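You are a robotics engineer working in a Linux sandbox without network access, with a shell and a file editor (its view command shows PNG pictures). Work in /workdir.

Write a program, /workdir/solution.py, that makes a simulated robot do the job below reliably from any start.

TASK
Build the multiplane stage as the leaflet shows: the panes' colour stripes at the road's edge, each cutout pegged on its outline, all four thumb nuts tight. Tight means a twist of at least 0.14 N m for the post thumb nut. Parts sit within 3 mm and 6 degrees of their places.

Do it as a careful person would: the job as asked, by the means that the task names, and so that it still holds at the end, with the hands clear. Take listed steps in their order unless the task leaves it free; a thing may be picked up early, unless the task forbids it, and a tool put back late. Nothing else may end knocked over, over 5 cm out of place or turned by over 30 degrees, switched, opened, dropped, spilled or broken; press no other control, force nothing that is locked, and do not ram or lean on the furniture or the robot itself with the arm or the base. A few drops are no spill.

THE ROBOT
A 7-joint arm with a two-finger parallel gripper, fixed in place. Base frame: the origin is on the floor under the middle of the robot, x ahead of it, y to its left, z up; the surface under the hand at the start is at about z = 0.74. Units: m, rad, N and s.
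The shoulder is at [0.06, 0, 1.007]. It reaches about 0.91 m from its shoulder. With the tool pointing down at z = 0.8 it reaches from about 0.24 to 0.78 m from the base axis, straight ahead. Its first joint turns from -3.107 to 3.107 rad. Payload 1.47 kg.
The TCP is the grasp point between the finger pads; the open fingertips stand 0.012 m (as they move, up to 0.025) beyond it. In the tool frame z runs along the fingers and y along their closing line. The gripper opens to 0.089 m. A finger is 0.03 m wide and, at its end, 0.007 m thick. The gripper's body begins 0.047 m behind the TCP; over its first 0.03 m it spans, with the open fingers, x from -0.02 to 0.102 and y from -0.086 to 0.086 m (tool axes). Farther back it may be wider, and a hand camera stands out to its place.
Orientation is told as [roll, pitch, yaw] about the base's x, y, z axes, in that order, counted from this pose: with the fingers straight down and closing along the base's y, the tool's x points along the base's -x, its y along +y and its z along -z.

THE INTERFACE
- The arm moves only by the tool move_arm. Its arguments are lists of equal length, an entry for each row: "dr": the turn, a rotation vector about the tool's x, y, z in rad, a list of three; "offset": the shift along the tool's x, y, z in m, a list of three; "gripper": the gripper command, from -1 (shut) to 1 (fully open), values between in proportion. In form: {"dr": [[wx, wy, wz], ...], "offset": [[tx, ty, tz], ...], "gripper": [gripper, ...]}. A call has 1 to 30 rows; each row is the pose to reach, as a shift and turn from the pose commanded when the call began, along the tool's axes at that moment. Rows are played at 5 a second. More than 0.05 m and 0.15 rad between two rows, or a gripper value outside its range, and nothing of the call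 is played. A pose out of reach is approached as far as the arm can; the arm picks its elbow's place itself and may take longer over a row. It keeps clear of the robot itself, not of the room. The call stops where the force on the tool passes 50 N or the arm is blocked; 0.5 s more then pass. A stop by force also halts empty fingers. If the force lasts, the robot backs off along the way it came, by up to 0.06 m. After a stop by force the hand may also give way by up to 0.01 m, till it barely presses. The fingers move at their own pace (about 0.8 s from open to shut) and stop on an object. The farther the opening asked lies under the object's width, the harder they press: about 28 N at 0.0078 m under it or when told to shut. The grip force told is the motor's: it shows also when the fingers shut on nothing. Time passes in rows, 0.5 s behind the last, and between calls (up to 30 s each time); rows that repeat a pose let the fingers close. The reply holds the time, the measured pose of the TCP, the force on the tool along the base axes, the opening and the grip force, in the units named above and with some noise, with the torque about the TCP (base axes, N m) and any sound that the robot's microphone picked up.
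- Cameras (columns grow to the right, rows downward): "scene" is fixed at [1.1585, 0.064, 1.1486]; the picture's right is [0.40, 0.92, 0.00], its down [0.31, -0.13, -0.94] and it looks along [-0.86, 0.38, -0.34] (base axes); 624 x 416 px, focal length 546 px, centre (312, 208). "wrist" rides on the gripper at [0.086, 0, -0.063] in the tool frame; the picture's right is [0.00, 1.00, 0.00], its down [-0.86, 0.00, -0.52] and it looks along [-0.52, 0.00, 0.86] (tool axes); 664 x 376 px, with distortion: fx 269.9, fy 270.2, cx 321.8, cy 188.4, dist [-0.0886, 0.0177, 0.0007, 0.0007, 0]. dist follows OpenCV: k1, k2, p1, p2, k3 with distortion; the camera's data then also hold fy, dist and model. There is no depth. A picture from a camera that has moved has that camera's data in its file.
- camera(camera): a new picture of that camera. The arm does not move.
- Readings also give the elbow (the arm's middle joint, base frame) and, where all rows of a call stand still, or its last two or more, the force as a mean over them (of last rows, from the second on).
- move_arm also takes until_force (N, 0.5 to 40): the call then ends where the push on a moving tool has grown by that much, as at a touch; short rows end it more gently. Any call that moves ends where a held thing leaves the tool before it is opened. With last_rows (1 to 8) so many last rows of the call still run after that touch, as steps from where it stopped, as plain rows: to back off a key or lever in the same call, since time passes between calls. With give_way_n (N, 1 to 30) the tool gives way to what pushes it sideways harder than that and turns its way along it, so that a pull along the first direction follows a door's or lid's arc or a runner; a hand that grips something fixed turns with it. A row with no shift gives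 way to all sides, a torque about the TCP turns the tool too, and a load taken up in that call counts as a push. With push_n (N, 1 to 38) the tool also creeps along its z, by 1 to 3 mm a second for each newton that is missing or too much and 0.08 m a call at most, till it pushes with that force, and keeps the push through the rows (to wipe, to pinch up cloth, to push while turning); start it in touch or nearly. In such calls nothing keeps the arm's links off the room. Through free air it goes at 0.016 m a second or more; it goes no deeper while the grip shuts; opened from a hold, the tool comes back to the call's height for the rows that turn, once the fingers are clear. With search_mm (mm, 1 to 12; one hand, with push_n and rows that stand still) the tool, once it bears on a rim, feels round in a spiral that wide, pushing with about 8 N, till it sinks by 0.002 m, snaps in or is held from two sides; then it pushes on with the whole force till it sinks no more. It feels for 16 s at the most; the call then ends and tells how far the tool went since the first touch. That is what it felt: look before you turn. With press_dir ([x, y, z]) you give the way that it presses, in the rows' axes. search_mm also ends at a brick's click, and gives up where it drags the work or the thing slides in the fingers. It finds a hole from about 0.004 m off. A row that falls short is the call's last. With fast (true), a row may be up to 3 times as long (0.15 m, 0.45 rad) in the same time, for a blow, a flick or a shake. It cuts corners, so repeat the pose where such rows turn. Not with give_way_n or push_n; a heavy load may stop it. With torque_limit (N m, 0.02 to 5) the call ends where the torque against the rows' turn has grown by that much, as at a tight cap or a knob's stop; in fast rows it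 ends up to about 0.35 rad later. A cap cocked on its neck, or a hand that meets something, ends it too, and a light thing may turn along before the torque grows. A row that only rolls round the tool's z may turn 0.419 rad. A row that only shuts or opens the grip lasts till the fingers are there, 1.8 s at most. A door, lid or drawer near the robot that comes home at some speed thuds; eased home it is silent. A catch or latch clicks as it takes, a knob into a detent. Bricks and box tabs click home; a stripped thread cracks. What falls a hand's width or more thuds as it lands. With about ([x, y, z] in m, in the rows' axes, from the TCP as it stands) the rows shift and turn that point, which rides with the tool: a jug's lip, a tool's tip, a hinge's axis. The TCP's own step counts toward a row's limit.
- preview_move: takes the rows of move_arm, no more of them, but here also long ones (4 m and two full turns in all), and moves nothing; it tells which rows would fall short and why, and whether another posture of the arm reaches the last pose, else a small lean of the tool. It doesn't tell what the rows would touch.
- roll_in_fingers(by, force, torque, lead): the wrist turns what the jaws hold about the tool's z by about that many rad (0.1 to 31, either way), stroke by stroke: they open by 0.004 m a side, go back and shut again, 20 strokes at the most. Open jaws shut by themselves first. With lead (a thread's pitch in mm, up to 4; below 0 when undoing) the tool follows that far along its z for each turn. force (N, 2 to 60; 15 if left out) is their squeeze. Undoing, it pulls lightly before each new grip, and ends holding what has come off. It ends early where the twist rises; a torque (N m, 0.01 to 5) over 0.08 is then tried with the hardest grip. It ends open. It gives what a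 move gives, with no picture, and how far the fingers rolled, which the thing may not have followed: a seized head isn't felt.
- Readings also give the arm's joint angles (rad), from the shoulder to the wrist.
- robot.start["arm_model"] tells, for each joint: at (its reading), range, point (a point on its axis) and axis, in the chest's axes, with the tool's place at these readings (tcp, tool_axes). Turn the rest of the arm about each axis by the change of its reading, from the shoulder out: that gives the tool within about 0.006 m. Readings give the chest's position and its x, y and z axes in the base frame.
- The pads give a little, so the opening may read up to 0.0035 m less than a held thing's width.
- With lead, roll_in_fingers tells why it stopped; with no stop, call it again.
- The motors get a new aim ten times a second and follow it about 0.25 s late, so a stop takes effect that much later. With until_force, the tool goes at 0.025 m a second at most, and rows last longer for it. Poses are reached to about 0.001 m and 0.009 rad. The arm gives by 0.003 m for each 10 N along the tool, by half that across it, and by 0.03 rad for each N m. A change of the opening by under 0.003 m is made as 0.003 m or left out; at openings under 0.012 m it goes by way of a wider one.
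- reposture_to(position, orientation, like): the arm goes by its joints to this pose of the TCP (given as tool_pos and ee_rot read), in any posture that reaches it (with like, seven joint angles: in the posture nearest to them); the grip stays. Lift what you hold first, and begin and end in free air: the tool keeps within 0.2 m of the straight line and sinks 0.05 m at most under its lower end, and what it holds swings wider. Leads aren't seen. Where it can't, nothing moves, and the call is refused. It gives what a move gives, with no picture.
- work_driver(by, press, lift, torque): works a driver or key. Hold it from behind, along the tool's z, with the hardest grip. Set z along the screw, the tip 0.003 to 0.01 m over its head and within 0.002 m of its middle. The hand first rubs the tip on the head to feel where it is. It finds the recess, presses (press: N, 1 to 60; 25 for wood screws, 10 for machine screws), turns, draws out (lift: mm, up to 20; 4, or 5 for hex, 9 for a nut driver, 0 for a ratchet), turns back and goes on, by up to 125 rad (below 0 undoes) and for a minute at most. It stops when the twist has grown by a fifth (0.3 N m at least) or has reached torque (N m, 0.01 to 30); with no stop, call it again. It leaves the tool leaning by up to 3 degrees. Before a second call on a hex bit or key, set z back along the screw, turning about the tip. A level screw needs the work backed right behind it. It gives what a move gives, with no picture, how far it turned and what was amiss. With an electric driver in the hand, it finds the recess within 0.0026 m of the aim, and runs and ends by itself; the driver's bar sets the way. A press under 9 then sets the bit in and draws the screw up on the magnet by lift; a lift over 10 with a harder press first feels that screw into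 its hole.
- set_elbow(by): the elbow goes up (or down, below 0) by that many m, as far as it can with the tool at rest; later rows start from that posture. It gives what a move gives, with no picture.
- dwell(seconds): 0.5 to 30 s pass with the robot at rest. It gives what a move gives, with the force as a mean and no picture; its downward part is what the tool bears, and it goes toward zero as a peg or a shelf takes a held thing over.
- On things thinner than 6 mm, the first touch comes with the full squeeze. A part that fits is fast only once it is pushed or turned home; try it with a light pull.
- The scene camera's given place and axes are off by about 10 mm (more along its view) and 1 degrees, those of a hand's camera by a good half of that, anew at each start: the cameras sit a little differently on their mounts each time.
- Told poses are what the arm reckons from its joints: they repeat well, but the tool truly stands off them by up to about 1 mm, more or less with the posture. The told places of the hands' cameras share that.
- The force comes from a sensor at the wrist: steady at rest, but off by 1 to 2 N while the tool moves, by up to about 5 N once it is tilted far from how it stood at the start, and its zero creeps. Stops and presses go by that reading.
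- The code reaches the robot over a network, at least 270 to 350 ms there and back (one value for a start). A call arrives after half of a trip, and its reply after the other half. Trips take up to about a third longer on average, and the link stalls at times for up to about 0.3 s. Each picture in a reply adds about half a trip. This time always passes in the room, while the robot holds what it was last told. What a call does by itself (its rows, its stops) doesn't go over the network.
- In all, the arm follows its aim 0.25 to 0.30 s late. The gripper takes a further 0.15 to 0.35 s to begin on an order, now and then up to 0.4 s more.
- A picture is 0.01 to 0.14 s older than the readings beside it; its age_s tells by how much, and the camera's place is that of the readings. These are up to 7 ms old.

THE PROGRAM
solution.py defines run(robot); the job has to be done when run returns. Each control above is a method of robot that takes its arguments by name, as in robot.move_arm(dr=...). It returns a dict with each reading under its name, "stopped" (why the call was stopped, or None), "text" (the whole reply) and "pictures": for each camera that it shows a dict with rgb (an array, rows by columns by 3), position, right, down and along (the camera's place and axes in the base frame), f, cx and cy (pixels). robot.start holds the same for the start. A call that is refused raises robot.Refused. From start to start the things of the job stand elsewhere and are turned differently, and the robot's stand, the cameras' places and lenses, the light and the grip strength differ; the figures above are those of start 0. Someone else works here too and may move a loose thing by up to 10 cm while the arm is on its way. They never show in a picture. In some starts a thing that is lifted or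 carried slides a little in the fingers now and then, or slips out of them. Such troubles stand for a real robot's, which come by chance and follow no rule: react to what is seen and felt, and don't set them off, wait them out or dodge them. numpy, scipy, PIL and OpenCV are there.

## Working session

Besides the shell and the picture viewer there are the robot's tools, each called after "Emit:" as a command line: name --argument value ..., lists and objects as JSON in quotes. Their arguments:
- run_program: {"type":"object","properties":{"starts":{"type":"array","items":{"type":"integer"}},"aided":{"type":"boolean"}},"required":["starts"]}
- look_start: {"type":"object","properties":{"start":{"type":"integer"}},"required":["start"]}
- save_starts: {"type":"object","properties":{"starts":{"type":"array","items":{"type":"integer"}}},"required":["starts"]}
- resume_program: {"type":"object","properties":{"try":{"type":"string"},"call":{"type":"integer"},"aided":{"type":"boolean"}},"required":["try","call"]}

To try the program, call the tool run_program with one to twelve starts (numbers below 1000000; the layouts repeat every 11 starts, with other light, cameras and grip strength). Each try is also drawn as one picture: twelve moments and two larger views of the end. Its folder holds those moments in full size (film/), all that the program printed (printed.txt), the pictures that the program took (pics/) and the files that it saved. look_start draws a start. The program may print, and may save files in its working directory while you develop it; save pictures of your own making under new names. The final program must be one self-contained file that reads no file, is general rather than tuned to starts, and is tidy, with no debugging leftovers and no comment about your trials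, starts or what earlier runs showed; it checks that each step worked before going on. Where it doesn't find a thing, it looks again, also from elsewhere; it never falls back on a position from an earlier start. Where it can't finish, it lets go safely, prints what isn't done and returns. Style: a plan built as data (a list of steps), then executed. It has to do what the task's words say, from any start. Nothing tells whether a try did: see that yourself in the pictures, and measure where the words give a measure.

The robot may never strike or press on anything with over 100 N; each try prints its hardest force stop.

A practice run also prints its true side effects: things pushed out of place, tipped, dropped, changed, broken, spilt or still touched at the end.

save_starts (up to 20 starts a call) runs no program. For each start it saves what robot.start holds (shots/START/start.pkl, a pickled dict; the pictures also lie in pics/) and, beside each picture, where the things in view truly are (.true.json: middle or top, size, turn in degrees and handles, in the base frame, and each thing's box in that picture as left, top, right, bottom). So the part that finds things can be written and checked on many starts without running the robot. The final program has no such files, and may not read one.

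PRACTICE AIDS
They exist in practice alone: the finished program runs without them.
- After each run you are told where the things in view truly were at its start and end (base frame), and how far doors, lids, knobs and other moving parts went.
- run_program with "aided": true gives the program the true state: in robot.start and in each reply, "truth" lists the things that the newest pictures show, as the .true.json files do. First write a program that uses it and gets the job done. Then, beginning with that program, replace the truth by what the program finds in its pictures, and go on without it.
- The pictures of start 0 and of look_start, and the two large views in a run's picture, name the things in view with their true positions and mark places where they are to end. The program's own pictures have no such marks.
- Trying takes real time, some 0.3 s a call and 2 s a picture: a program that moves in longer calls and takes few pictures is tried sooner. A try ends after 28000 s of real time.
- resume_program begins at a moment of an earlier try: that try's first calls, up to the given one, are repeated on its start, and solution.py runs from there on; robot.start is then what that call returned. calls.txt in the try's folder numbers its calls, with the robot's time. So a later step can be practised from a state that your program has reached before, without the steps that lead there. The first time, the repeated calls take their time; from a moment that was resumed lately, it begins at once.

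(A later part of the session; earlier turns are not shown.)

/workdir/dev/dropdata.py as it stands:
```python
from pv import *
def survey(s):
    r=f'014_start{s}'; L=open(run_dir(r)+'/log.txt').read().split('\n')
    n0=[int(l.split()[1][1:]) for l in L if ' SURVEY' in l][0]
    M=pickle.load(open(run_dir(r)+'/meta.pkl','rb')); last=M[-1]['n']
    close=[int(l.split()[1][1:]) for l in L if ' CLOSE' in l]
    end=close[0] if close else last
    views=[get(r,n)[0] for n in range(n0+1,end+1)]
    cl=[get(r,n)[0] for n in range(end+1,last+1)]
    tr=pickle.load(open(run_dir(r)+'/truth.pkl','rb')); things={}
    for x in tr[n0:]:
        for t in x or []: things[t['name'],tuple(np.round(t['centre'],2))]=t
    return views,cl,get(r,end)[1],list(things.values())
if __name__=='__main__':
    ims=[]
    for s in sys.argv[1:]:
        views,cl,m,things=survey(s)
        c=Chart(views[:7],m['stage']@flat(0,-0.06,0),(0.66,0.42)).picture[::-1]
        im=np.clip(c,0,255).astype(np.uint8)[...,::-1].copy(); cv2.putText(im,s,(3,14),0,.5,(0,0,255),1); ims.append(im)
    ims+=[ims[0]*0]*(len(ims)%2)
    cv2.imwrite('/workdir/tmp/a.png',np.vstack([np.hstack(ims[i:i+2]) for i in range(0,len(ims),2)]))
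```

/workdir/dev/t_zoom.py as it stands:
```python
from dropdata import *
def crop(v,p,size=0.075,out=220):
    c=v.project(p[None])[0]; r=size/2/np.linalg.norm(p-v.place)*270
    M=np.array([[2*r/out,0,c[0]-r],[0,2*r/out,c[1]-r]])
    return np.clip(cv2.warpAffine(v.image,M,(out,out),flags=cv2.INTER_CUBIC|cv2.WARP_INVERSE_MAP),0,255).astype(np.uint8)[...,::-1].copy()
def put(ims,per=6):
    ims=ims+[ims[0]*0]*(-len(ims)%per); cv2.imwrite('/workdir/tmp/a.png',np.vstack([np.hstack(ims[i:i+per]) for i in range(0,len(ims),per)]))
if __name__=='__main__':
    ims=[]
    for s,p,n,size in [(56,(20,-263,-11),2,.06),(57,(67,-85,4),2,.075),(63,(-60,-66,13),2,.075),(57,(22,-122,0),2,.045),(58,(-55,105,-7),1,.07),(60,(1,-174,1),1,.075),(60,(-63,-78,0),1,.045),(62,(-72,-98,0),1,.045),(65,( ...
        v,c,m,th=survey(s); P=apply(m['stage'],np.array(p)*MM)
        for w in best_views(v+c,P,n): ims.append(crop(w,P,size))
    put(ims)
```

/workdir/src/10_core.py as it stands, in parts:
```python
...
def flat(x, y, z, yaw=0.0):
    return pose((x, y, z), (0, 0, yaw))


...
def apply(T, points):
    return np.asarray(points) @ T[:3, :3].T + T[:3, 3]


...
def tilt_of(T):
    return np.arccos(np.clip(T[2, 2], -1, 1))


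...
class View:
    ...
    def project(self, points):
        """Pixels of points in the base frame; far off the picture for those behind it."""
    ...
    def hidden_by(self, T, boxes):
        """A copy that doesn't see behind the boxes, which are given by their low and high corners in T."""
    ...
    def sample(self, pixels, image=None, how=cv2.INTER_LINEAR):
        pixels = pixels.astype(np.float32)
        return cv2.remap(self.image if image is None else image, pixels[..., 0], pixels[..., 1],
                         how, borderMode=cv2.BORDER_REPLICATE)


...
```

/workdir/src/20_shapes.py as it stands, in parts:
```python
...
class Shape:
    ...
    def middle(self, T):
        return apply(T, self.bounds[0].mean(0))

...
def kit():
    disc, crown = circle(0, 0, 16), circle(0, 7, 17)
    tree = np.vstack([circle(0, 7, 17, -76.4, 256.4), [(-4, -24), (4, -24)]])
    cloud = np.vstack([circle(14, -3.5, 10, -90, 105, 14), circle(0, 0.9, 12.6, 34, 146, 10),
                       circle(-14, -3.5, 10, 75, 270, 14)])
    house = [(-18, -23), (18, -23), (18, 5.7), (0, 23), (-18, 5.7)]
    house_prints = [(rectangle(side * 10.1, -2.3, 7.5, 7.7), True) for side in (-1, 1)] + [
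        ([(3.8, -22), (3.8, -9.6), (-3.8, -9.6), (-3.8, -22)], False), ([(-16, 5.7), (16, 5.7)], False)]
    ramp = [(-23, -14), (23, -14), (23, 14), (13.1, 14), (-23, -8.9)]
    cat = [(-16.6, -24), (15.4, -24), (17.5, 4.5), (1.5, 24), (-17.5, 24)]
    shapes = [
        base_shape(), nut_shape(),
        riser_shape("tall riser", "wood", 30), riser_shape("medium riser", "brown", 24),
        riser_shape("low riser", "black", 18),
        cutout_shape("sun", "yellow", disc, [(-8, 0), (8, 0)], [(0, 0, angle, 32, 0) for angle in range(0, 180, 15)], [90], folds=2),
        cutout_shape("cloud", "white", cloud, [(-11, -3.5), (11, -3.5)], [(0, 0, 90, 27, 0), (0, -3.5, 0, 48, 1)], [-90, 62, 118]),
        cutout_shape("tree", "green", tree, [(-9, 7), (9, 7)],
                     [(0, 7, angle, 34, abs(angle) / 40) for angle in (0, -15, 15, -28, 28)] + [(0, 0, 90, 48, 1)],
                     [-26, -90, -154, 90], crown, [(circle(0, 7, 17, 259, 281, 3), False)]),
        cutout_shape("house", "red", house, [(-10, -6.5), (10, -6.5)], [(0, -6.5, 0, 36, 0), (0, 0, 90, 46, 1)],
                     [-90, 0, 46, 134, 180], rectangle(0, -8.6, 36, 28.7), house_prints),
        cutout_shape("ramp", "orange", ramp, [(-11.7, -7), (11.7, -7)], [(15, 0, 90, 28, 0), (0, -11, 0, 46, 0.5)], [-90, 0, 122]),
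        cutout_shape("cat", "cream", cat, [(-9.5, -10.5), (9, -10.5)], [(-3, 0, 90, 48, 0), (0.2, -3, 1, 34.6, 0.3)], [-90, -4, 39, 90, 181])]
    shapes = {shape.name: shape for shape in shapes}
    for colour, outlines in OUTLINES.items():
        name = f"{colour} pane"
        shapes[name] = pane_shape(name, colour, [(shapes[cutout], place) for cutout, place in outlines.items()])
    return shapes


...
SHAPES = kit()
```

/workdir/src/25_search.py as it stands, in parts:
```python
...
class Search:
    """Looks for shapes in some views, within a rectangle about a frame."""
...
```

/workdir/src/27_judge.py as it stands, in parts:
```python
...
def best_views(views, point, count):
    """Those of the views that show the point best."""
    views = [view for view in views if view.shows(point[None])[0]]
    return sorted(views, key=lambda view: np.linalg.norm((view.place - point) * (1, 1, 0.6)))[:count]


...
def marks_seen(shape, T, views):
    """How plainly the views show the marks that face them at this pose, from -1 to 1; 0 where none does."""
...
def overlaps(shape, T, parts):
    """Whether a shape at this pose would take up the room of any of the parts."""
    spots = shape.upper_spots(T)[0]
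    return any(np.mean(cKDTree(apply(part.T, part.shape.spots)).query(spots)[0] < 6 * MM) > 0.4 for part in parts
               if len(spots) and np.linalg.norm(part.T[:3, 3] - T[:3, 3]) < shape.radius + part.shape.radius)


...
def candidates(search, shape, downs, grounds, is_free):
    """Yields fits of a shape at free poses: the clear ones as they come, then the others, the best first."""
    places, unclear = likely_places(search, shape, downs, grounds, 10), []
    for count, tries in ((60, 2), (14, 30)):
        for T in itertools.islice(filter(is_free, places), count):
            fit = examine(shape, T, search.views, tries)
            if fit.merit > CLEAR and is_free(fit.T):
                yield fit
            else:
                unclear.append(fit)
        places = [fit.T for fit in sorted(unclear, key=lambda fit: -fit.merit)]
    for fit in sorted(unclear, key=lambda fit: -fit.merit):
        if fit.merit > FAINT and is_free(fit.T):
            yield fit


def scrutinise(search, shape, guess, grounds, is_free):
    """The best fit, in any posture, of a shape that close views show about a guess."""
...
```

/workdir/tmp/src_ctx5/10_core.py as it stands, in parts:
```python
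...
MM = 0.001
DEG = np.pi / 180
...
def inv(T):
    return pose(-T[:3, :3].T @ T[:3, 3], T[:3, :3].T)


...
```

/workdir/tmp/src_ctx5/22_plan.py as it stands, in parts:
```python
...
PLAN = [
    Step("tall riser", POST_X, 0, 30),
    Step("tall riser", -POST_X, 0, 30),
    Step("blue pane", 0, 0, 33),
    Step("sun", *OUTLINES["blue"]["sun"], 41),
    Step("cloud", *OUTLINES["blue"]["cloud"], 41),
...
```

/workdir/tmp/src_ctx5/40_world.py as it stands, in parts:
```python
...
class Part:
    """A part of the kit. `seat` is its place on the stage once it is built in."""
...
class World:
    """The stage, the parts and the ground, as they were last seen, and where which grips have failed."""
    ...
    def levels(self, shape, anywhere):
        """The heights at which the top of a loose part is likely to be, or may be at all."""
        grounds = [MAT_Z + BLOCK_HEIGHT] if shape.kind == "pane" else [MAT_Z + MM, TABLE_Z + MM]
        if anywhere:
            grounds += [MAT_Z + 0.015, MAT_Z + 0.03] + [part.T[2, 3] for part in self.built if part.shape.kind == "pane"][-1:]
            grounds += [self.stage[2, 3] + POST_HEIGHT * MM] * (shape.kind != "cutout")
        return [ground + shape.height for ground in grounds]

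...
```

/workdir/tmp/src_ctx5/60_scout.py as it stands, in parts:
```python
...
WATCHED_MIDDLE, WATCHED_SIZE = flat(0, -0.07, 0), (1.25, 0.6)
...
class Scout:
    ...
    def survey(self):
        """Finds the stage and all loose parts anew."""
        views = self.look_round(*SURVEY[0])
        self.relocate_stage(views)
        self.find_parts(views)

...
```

```bash
cd /workdir/dev; export OMP_NUM_THREADS=1 OPENBLAS_NUM_THREADS=1; sed -i 's/((60, 2), (14, 30))/((50, 4), (12, 30))/' ../src/27_judge.py; cat > t_drop.py <<'E'
from t_zoom import *
import time
def nm(n): return n.replace(' cutout','').replace('skating ','').replace('post ','') if 'pane' not in n else n.split()[2]+' pane'
out=[]
for s in map(int,sys.argv[1:]):
    V,C,m,th=survey(s); S=m['stage']; w=World(S); w.parts=[Part(SHAPES[n],T,seat) for n,T,seat in m['parts']]
    def masked(v):
        for p in w.built: v=v.hidden_by(p.T,p.shape.boxes)
        return v
    V=[masked(v) for v in V]; C=[masked(v) for v in C]
    se=Search(V[:7],S@WATCHED_MIDDLE,WATCHED_SIZE)
    wanted=Counter(SHAPES[st.part] for st in PLAN)-Counter(p.shape for p in w.parts)
    for sh in sorted(wanted,key=lambda x:-x.radius):
        t=time.time(); gr=[z-sh.height for z in w.levels(sh,True)]; misses=[]; n=0
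        free=lambda T: not overlaps(sh,T,w.parts+misses)
        for f in candidates(se,sh,sh.downs,gr,free):
            c=sh.middle(f.T); vs=best_views(V+C,c,4); size=2*sh.radius+.14
            g=scrutinise(Search(vs,flat(*c),(size,size)),sh,f.T,gr,free) or f
            c2=sh.middle(g.T); tr=[x for x in th if nm(x['name'])==sh.name]
            x=min(tr,key=lambda x:np.linalg.norm(c2-x['centre'])) if tr else None
            print(s,sh.name[:6],'%.2f t%d ->'%(f.merit,tilt_of(f.T)/DEG),'%.2f m%.1f t%d'%(g.merit,marks_seen(sh,g.T,vs),tilt_of(g.T)/DEG),np.round(apply(inv(S),c2)*1000).astype(int),
                  'true t%d e%.0f'%(x['tilt'],np.linalg.norm(c2-x['centre'])*1000) if x else '','%ds'%(time.time()-t),flush=True)
            out.append((s,sh.name,g.T,g.merit))
            if g.merit>.4: w.parts.append(Part(sh,g.T)); n+=1
            else: misses.append(Part(sh,f.T))
            if n==wanted[sh] or len(misses)==3: break
    pickle.dump(([(p.shape.name,p.T,p.seat) for p in w.parts],S),open(f'/workdir/tmp/drop{s}.pkl','wb'))
E
(python t_drop.py 56 57 58 59 60 > /tmp/a1 2>&1 & python t_drop.py 61 62 63 64 65 > /tmp/a2 2>&1; wait); cat /tmp/a1 /tmp/a2
```

```text
56 purple 0.71 t0 -> 0.73 m0.0 t0 [-261   17    6] true t0 e1 5s
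56 low ri 0.22 t90 -> 0.28 m0.0 t99 [ 345 -179  -14] true t0 e32 21s
56 low ri 0.20 t94 -> 0.27 m0.0 t93 [-235   18   -6] true t0 e499 25s
56 ramp 0.76 t14 -> 0.58 m0.0 t17 [  14 -130    6] true t16 e11 4s
56 sun 0.74 t1 -> 0.80 m0.9 t178 [  21 -263  -12] true t180 e1 3s
56 thumb  0.56 t89 -> 0.57 m0.9 t93 [ 21 -74   0] true t0 e192 3s
56 thumb  0.60 t3 -> 0.62 m0.0 t3 [-170  -81   -3] true t0 e1 5s
57 green  0.65 t0 -> 0.66 m0.0 t1 [-263 -156    7] true t0 e1 7s
57 medium 0.58 t85 -> 0.73 m1.0 t179 [ 255 -154    2] true t0 e2 7s
57 medium 0.68 t0 -> 0.53 m1.0 t0 [-11   6  45] true t0 e2 12s
57 cat 0.83 t9 -> 0.82 m0.0 t7 [ 33 -87   1] true t9 e3 5s
57 ramp 0.45 t119 -> 0.31 m0.0 t97 [ 40 174   0] true t158 e262 16s
57 ramp 0.45 t94 -> 0.30 m0.0 t83 [ 39 168   2] true t158 e255 20s
57 ramp 0.35 t91 -> 0.28 m-0.2 t168 [ 70 -87   8] true t158 e4 24s
57 thumb  0.54 t77 -> 0.37 m0.8 t94 [146 171 104] true t0 e383 12s
57 thumb  0.53 t116 -> 0.45 m0.5 t89 [  7 155   9] true t0 e254 15s
57 thumb  0.53 t92 -> 0.60 m0.0 t89 [  20 -124    1] true t0 e195 17s
58 purple 0.65 t6 -> 0.66 m0.0 t6 [-183   11    9] true t6 e1 6s
58 medium 0.61 t0 -> 0.70 m1.0 t179 [149 -60  25] true t0 e1 8s
58 low ri 0.55 t90 -> 0.75 m1.0 t179 [ 225 -150   -1] true t0 e1 7s
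58 ramp 0.38 t84 -> 0.47 m0.0 t105 [-73 158   3] true t50 e288 19s
58 cloud 0.81 t79 -> 0.71 m0.0 t102 [153 177  39] true t163 e225 2s
58 thumb  0.68 t2 -> 0.70 m0.0 t3 [-109  -41   -4] true t0 e1 5s
58 thumb  0.55 t89 -> 0.47 m0.1 t90 [  73 -193   23] true t0 e239 10s
59 blue p 0.66 t0 -> 0.62 m0.0 t0 [245  17   6] true t0 e2 6s
59 medium 0.60 t88 -> 0.80 m0.0 t90 [147 -76  -2] true t90 e2 5s
59 medium 0.31 t67 -> 0.34 m0.0 t98 [  84 -105   43] true t94 e37 22s
59 medium 0.22 t108 -> 0.63 m0.0 t84 [  80 -108    5] true t94 e2 25s
59 cloud 0.84 t19 -> 0.84 m0.0 t18 [ 120 -112   -3] true t21 e1 3s
59 sun 0.62 t21 -> 0.89 m0.0 t19 [ -62 -189   -3] true t22 e1 3s
59 thumb  0.59 t5 -> 0.70 m0.0 t0 [174 -75  -3] true t0 e169 4s
59 thumb  0.59 t2 -> 0.66 m0.0 t1 [ 117 -151   -2] true t0 e88 7s
60 green  0.57 t7 -> 0.62 m0.0 t7 [-352 -176    3] true t7 e1 6s
60 medium 0.75 t0 -> 0.75 m1.0 t0 [ 270 -126    2] true t0 e2 8s
60 low ri 0.63 t1 -> 0.69 m1.0 t179 [ 249 -149   -1] true t0 e1 8s
60 house 0.78 t169 -> 0.77 m0.9 t169 [   0 -175    2] true t169 e1 8s
60 ramp 0.58 t90 -> 0.59 m0.0 t88 [ 42 -92   4] true t90 e1 5s
60 thumb  0.61 t82 -> 0.55 m0.0 t117 [436 174 -15] true t0 e681 11s
60 thumb  0.54 t91 -> 0.65 m0.8 t87 [-73 -76  -1] true t0 e123 13s
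61 green  0.60 t1 -> 0.60 m0.0 t1 [-228  -87   11] true t1 e1 8s
61 cat 0.58 t92 -> 0.84 m0.0 t106 [ 65 148 -19] true t17 e292 7s
61 house 0.61 t10 -> 0.60 m0.0 t12 [-36 -85  -3] true t12 e1 6s
61 thumb  0.56 t11 -> 0.59 m0.8 t177 [142 -20  -3] true t0 e281 3s
61 thumb  0.50 t83 -> 0.50 m0.0 t82 [ 39 156   0] true t0 e302 15s
62 green  0.68 t7 -> 0.66 m0.0 t8 [-195  -25   17] true t8 e2 6s
62 low ri 0.59 t89 -> 0.79 m1.0 t179 [ 225 -148   -1] true t0 e2 7s
62 low ri 0.63 t90 -> 0.66 m0.4 t91 [ 460 -120   -9] true t90 e1 12s
62 house 0.77 t157 -> 0.75 m0.8 t157 [-42 -69   3] true t157 e3 6s
62 ramp 0.85 t14 -> 0.80 m0.0 t14 [ 61 -76  -2] true t15 e2 3s
62 thumb  0.62 t88 -> 0.59 m1.0 t88 [-82 -98   1] true t0 e69 4s
62 thumb  0.53 t109 -> 0.53 m0.0 t115 [219 130 -11] true t0 e409 13s
63 purple 0.74 t4 -> 0.72 m0.0 t3 [-314   15    6] true t4 e1 6s
63 medium 0.65 t0 -> 0.71 m1.0 t0 [ 326 -168    1] true t180 e1 8s
63 low ri 0.55 t109 -> 0.57 m0.0 t112 [-231 -319  -23] true t0 e486 12s
63 house 0.68 t1 -> 0.65 m0.5 t179 [  -9 -197    6] true t0 e7 4s
63 tree 0.34 t111 -> 0.36 m0.0 t78 [-149 -159   16] true t118 e129 19s
63 tree 0.27 t110 -> 0.35 m0.0 t78 [-150 -160   15] true t118 e129 23s
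63 tree 0.25 t102 -> 0.31 m0.0 t86 [-339 -149   37] true t118 e292 26s
63 thumb  0.68 t6 -> 0.72 m0.0 t3 [-137   43   -4] true t0 e93 3s
63 thumb  0.69 t4 -> 0.66 m0.0 t1 [-165  -46   -4] true t0 e1 8s
64 green  0.62 t5 -> 0.66 m0.0 t5 [-191 -105    8] true t5 e1 7s
64 medium 0.56 t92 -> 0.79 m0.0 t91 [172 -64   8] true t92 e1 5s
64 low ri 0.59 t92 -> 0.75 m1.0 t178 [ 225 -147   -2] true t0 e1 8s
64 house 0.33 t8 -> 0.36 m0.0 t7 [-129  -81   -4] true t10 e1 28s
64 tree 0.34 t85 -> 0.25 m0.0 t108 [ 12 236  -6] true t0 e378 16s
64 tree 0.33 t106 -> 0.20 m0.0 t73 [ 27 233   3] true t0 e379 19s
64 tree 0.30 t98 -> 0.30 m0.0 t105 [ 13 237  -7] true t0 e378 21s
64 thumb  0.64 t2 -> 0.66 m0.0 t1 [-41 -91  -4] true t0 e195 5s
64 thumb  0.64 t2 -> 0.67 m0.0 t1 [-170  -70   -3] true t0 e324 9s
65 green  0.70 t3 -> 0.71 m0.0 t3 [-126 -106   13] true t3 e1 7s
65 medium 0.81 t0 -> 0.84 m1.0 t179 [ 212 -104    2] true t0 e1 7s
65 low ri 0.66 t5 -> 0.75 m1.0 t174 [ 182 -101    5] true t5 e1 5s
65 ramp 0.77 t161 -> 0.72 m0.9 t161 [  60 -128    6] true t160 e1 6s
65 cloud 0.55 t93 -> 0.90 m0.9 t89 [  76 -165    4] true t90 e1 2s
65 thumb  0.73 t0 -> 0.70 m0.0 t1 [-166  -47   -4] true t0 e228 5s
65 thumb  0.54 t10 -> 0.55 m0.9 t178 [ -60 -104   -3] true t0 e107 14s
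```

```bash
cd /workdir/dev; cat > t_a.py <<'E'
from t_zoom import *
ims=[]
def nm(n): return n.replace(' cutout','').replace('skating ','').replace('post ','') if 'pane' not in n else n.split()[2]+' pane'
for s,name in [(57,'ramp'),(58,'ramp'),(63,'tree'),(63,'house'),(64,'house'),(64,'tree'),(61,'cat'),(65,(-60,-104,-3)),(60,'ramp'),(65,'cloud')]:
    v,c,m,th=survey(s)
    if isinstance(name,str): x=[x for x in th if nm(x['name'])==name][0]; P=np.array(x['centre']); print(s,name,apply(inv(m['stage']),P)*1000,x['tilt'])
    else: P=apply(m['stage'],np.array(name)*MM)
    for w in best_views(v+c,P,3): ims.append(crop(w,P,.08,200))
put(ims)
v,c,m,th=survey(56); print([(apply(inv(m['stage']),x['centre'])*1000,x['tilt']) for x in th if 'low' in x['name']])
E
python t_a.py
```

```text
57 ramp [ 67.7182 -85.9195   4.5559] 158
58 ramp [  25.9383 -112.5364    0.9309] 50
63 tree [-60.0424 -66.3716  13.1238] 118
63 house [ -10.8858 -196.3136   -0.866 ] 0
64 house [-128.2421  -81.7237   -3.9501] 10
64 tree [ -96.1982 -125.691    -0.9402] 0
61 cat [  39.0893 -142.4633   -2.1641] 17
60 ramp [ 42.9494 -91.5701   3.7659] 90
65 cloud [  76.5201 -165.1931    3.2534] 90
[(array([ 217.3843, -192.1436,   -0.7261]), 0), (array([ 345.3337, -150.3114,   -0.7761]), 0)]
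```

View /workdir/tmp/a.png

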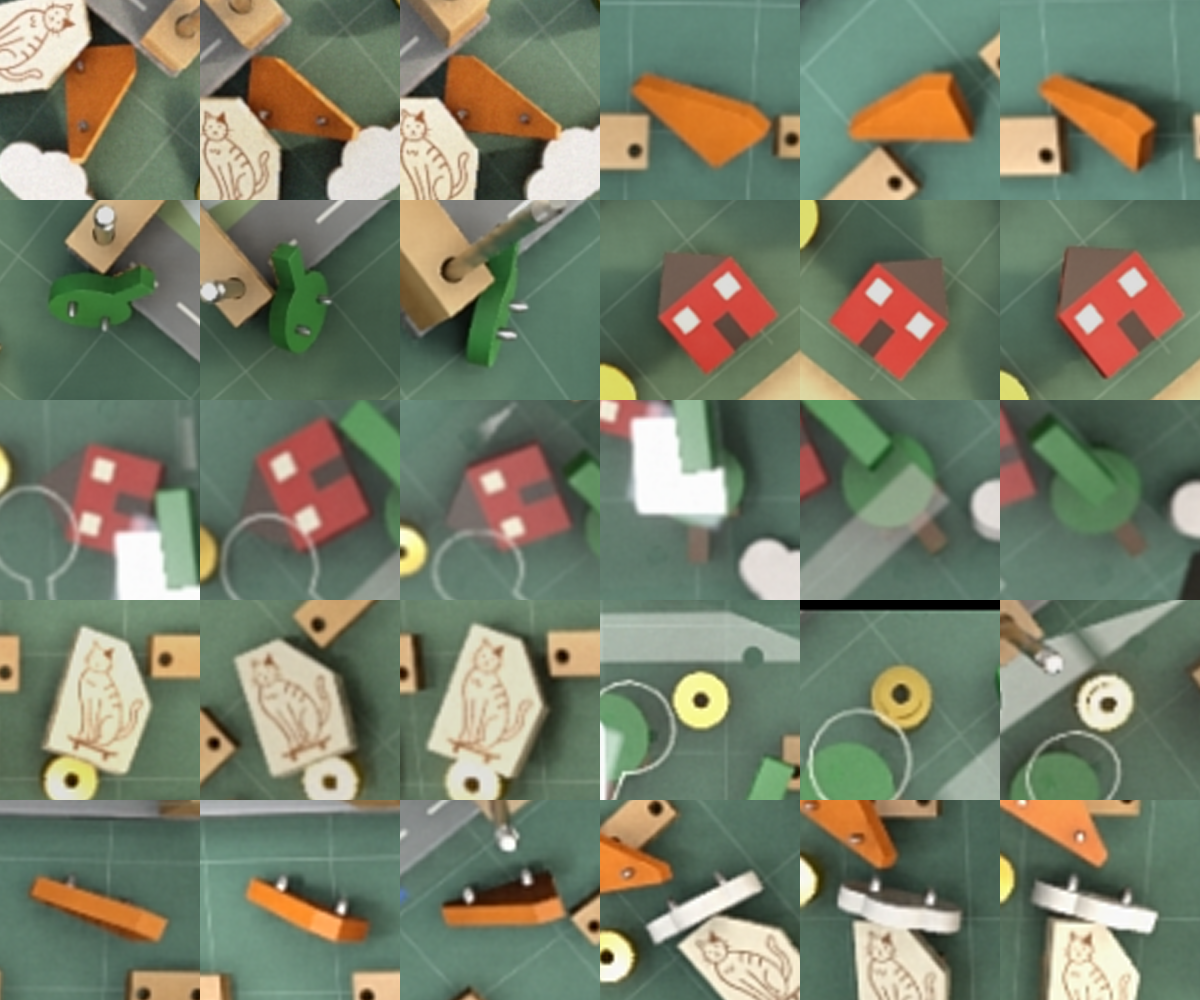

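```bash
cd /workdir/dev; export OMP_NUM_THREADS=1 OPENBLAS_NUM_THREADS=1; cat > t_a.py <<'E'
from t_zoom import *
def nm(n): return n.replace(' cutout','').replace('skating ','').replace('post ','') if 'pane' not in n else n.split()[2]+' pane'
for s,name in [(57,'ramp'),(58,'ramp'),(63,'tree'),(60,'ramp'),(60,'house'),(62,'house'),(65,'ramp'),(65,'cloud'),(58,'cloud'),(59,'medium riser'),(64,'medium riser'),(61,'cat')]:
    v,c,m,th=survey(s)
    x=max([x for x in th if nm(x['name'])==name],key=lambda x:x['tilt']); P=np.array(x['centre'])
    print(s,name,[tuple(int(a) for a in np.median(w.sample(w.project(P+np.random.uniform(-.004,.004,(30,3))*(1,1,.3))[None])[0],0)) for w in best_views(v+c,P,5)])
E
python t_a.py
```

```text
57 ramp [(191, 102, 35), (165, 82, 25), (189, 100, 34), (184, 97, 35), (217, 119, 43)]
58 ramp [(211, 114, 35), (233, 130, 44), (220, 120, 36), (184, 100, 31), (181, 97, 29)]
63 tree [(58, 120, 54), (54, 115, 51), (60, 114, 59), (31, 63, 28), (55, 115, 52)]
60 ramp [(204, 121, 53), (151, 85, 47), (63, 30, 13), (82, 36, 18), (211, 125, 49)]
60 house [(169, 55, 52), (218, 63, 58), (181, 58, 56), (223, 84, 83), (204, 82, 80)]
62 house [(207, 64, 58), (202, 53, 47), (186, 56, 51), (172, 41, 38), (214, 77, 74)]
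65 ramp [(241, 137, 49), (226, 128, 48), (248, 157, 82), (232, 136, 56), (222, 132, 61)]
65 cloud [(245, 241, 233), (83, 79, 68), (91, 90, 77), (83, 77, 64), (74, 68, 56)]
58 cloud [(220, 226, 227), (232, 238, 237), (225, 232, 231), (238, 245, 244), (222, 228, 228)]
59 medium riser [(126, 96, 83), (100, 78, 67), (124, 96, 85), (113, 88, 78), (120, 98, 92)]
64 medium riser [(135, 101, 82), (117, 82, 64), (144, 103, 80), (130, 95, 76), (114, 75, 52)]
61 cat [(224, 222, 191), (201, 185, 156), (219, 208, 178), (205, 185, 152), (223, 220, 198)]
```

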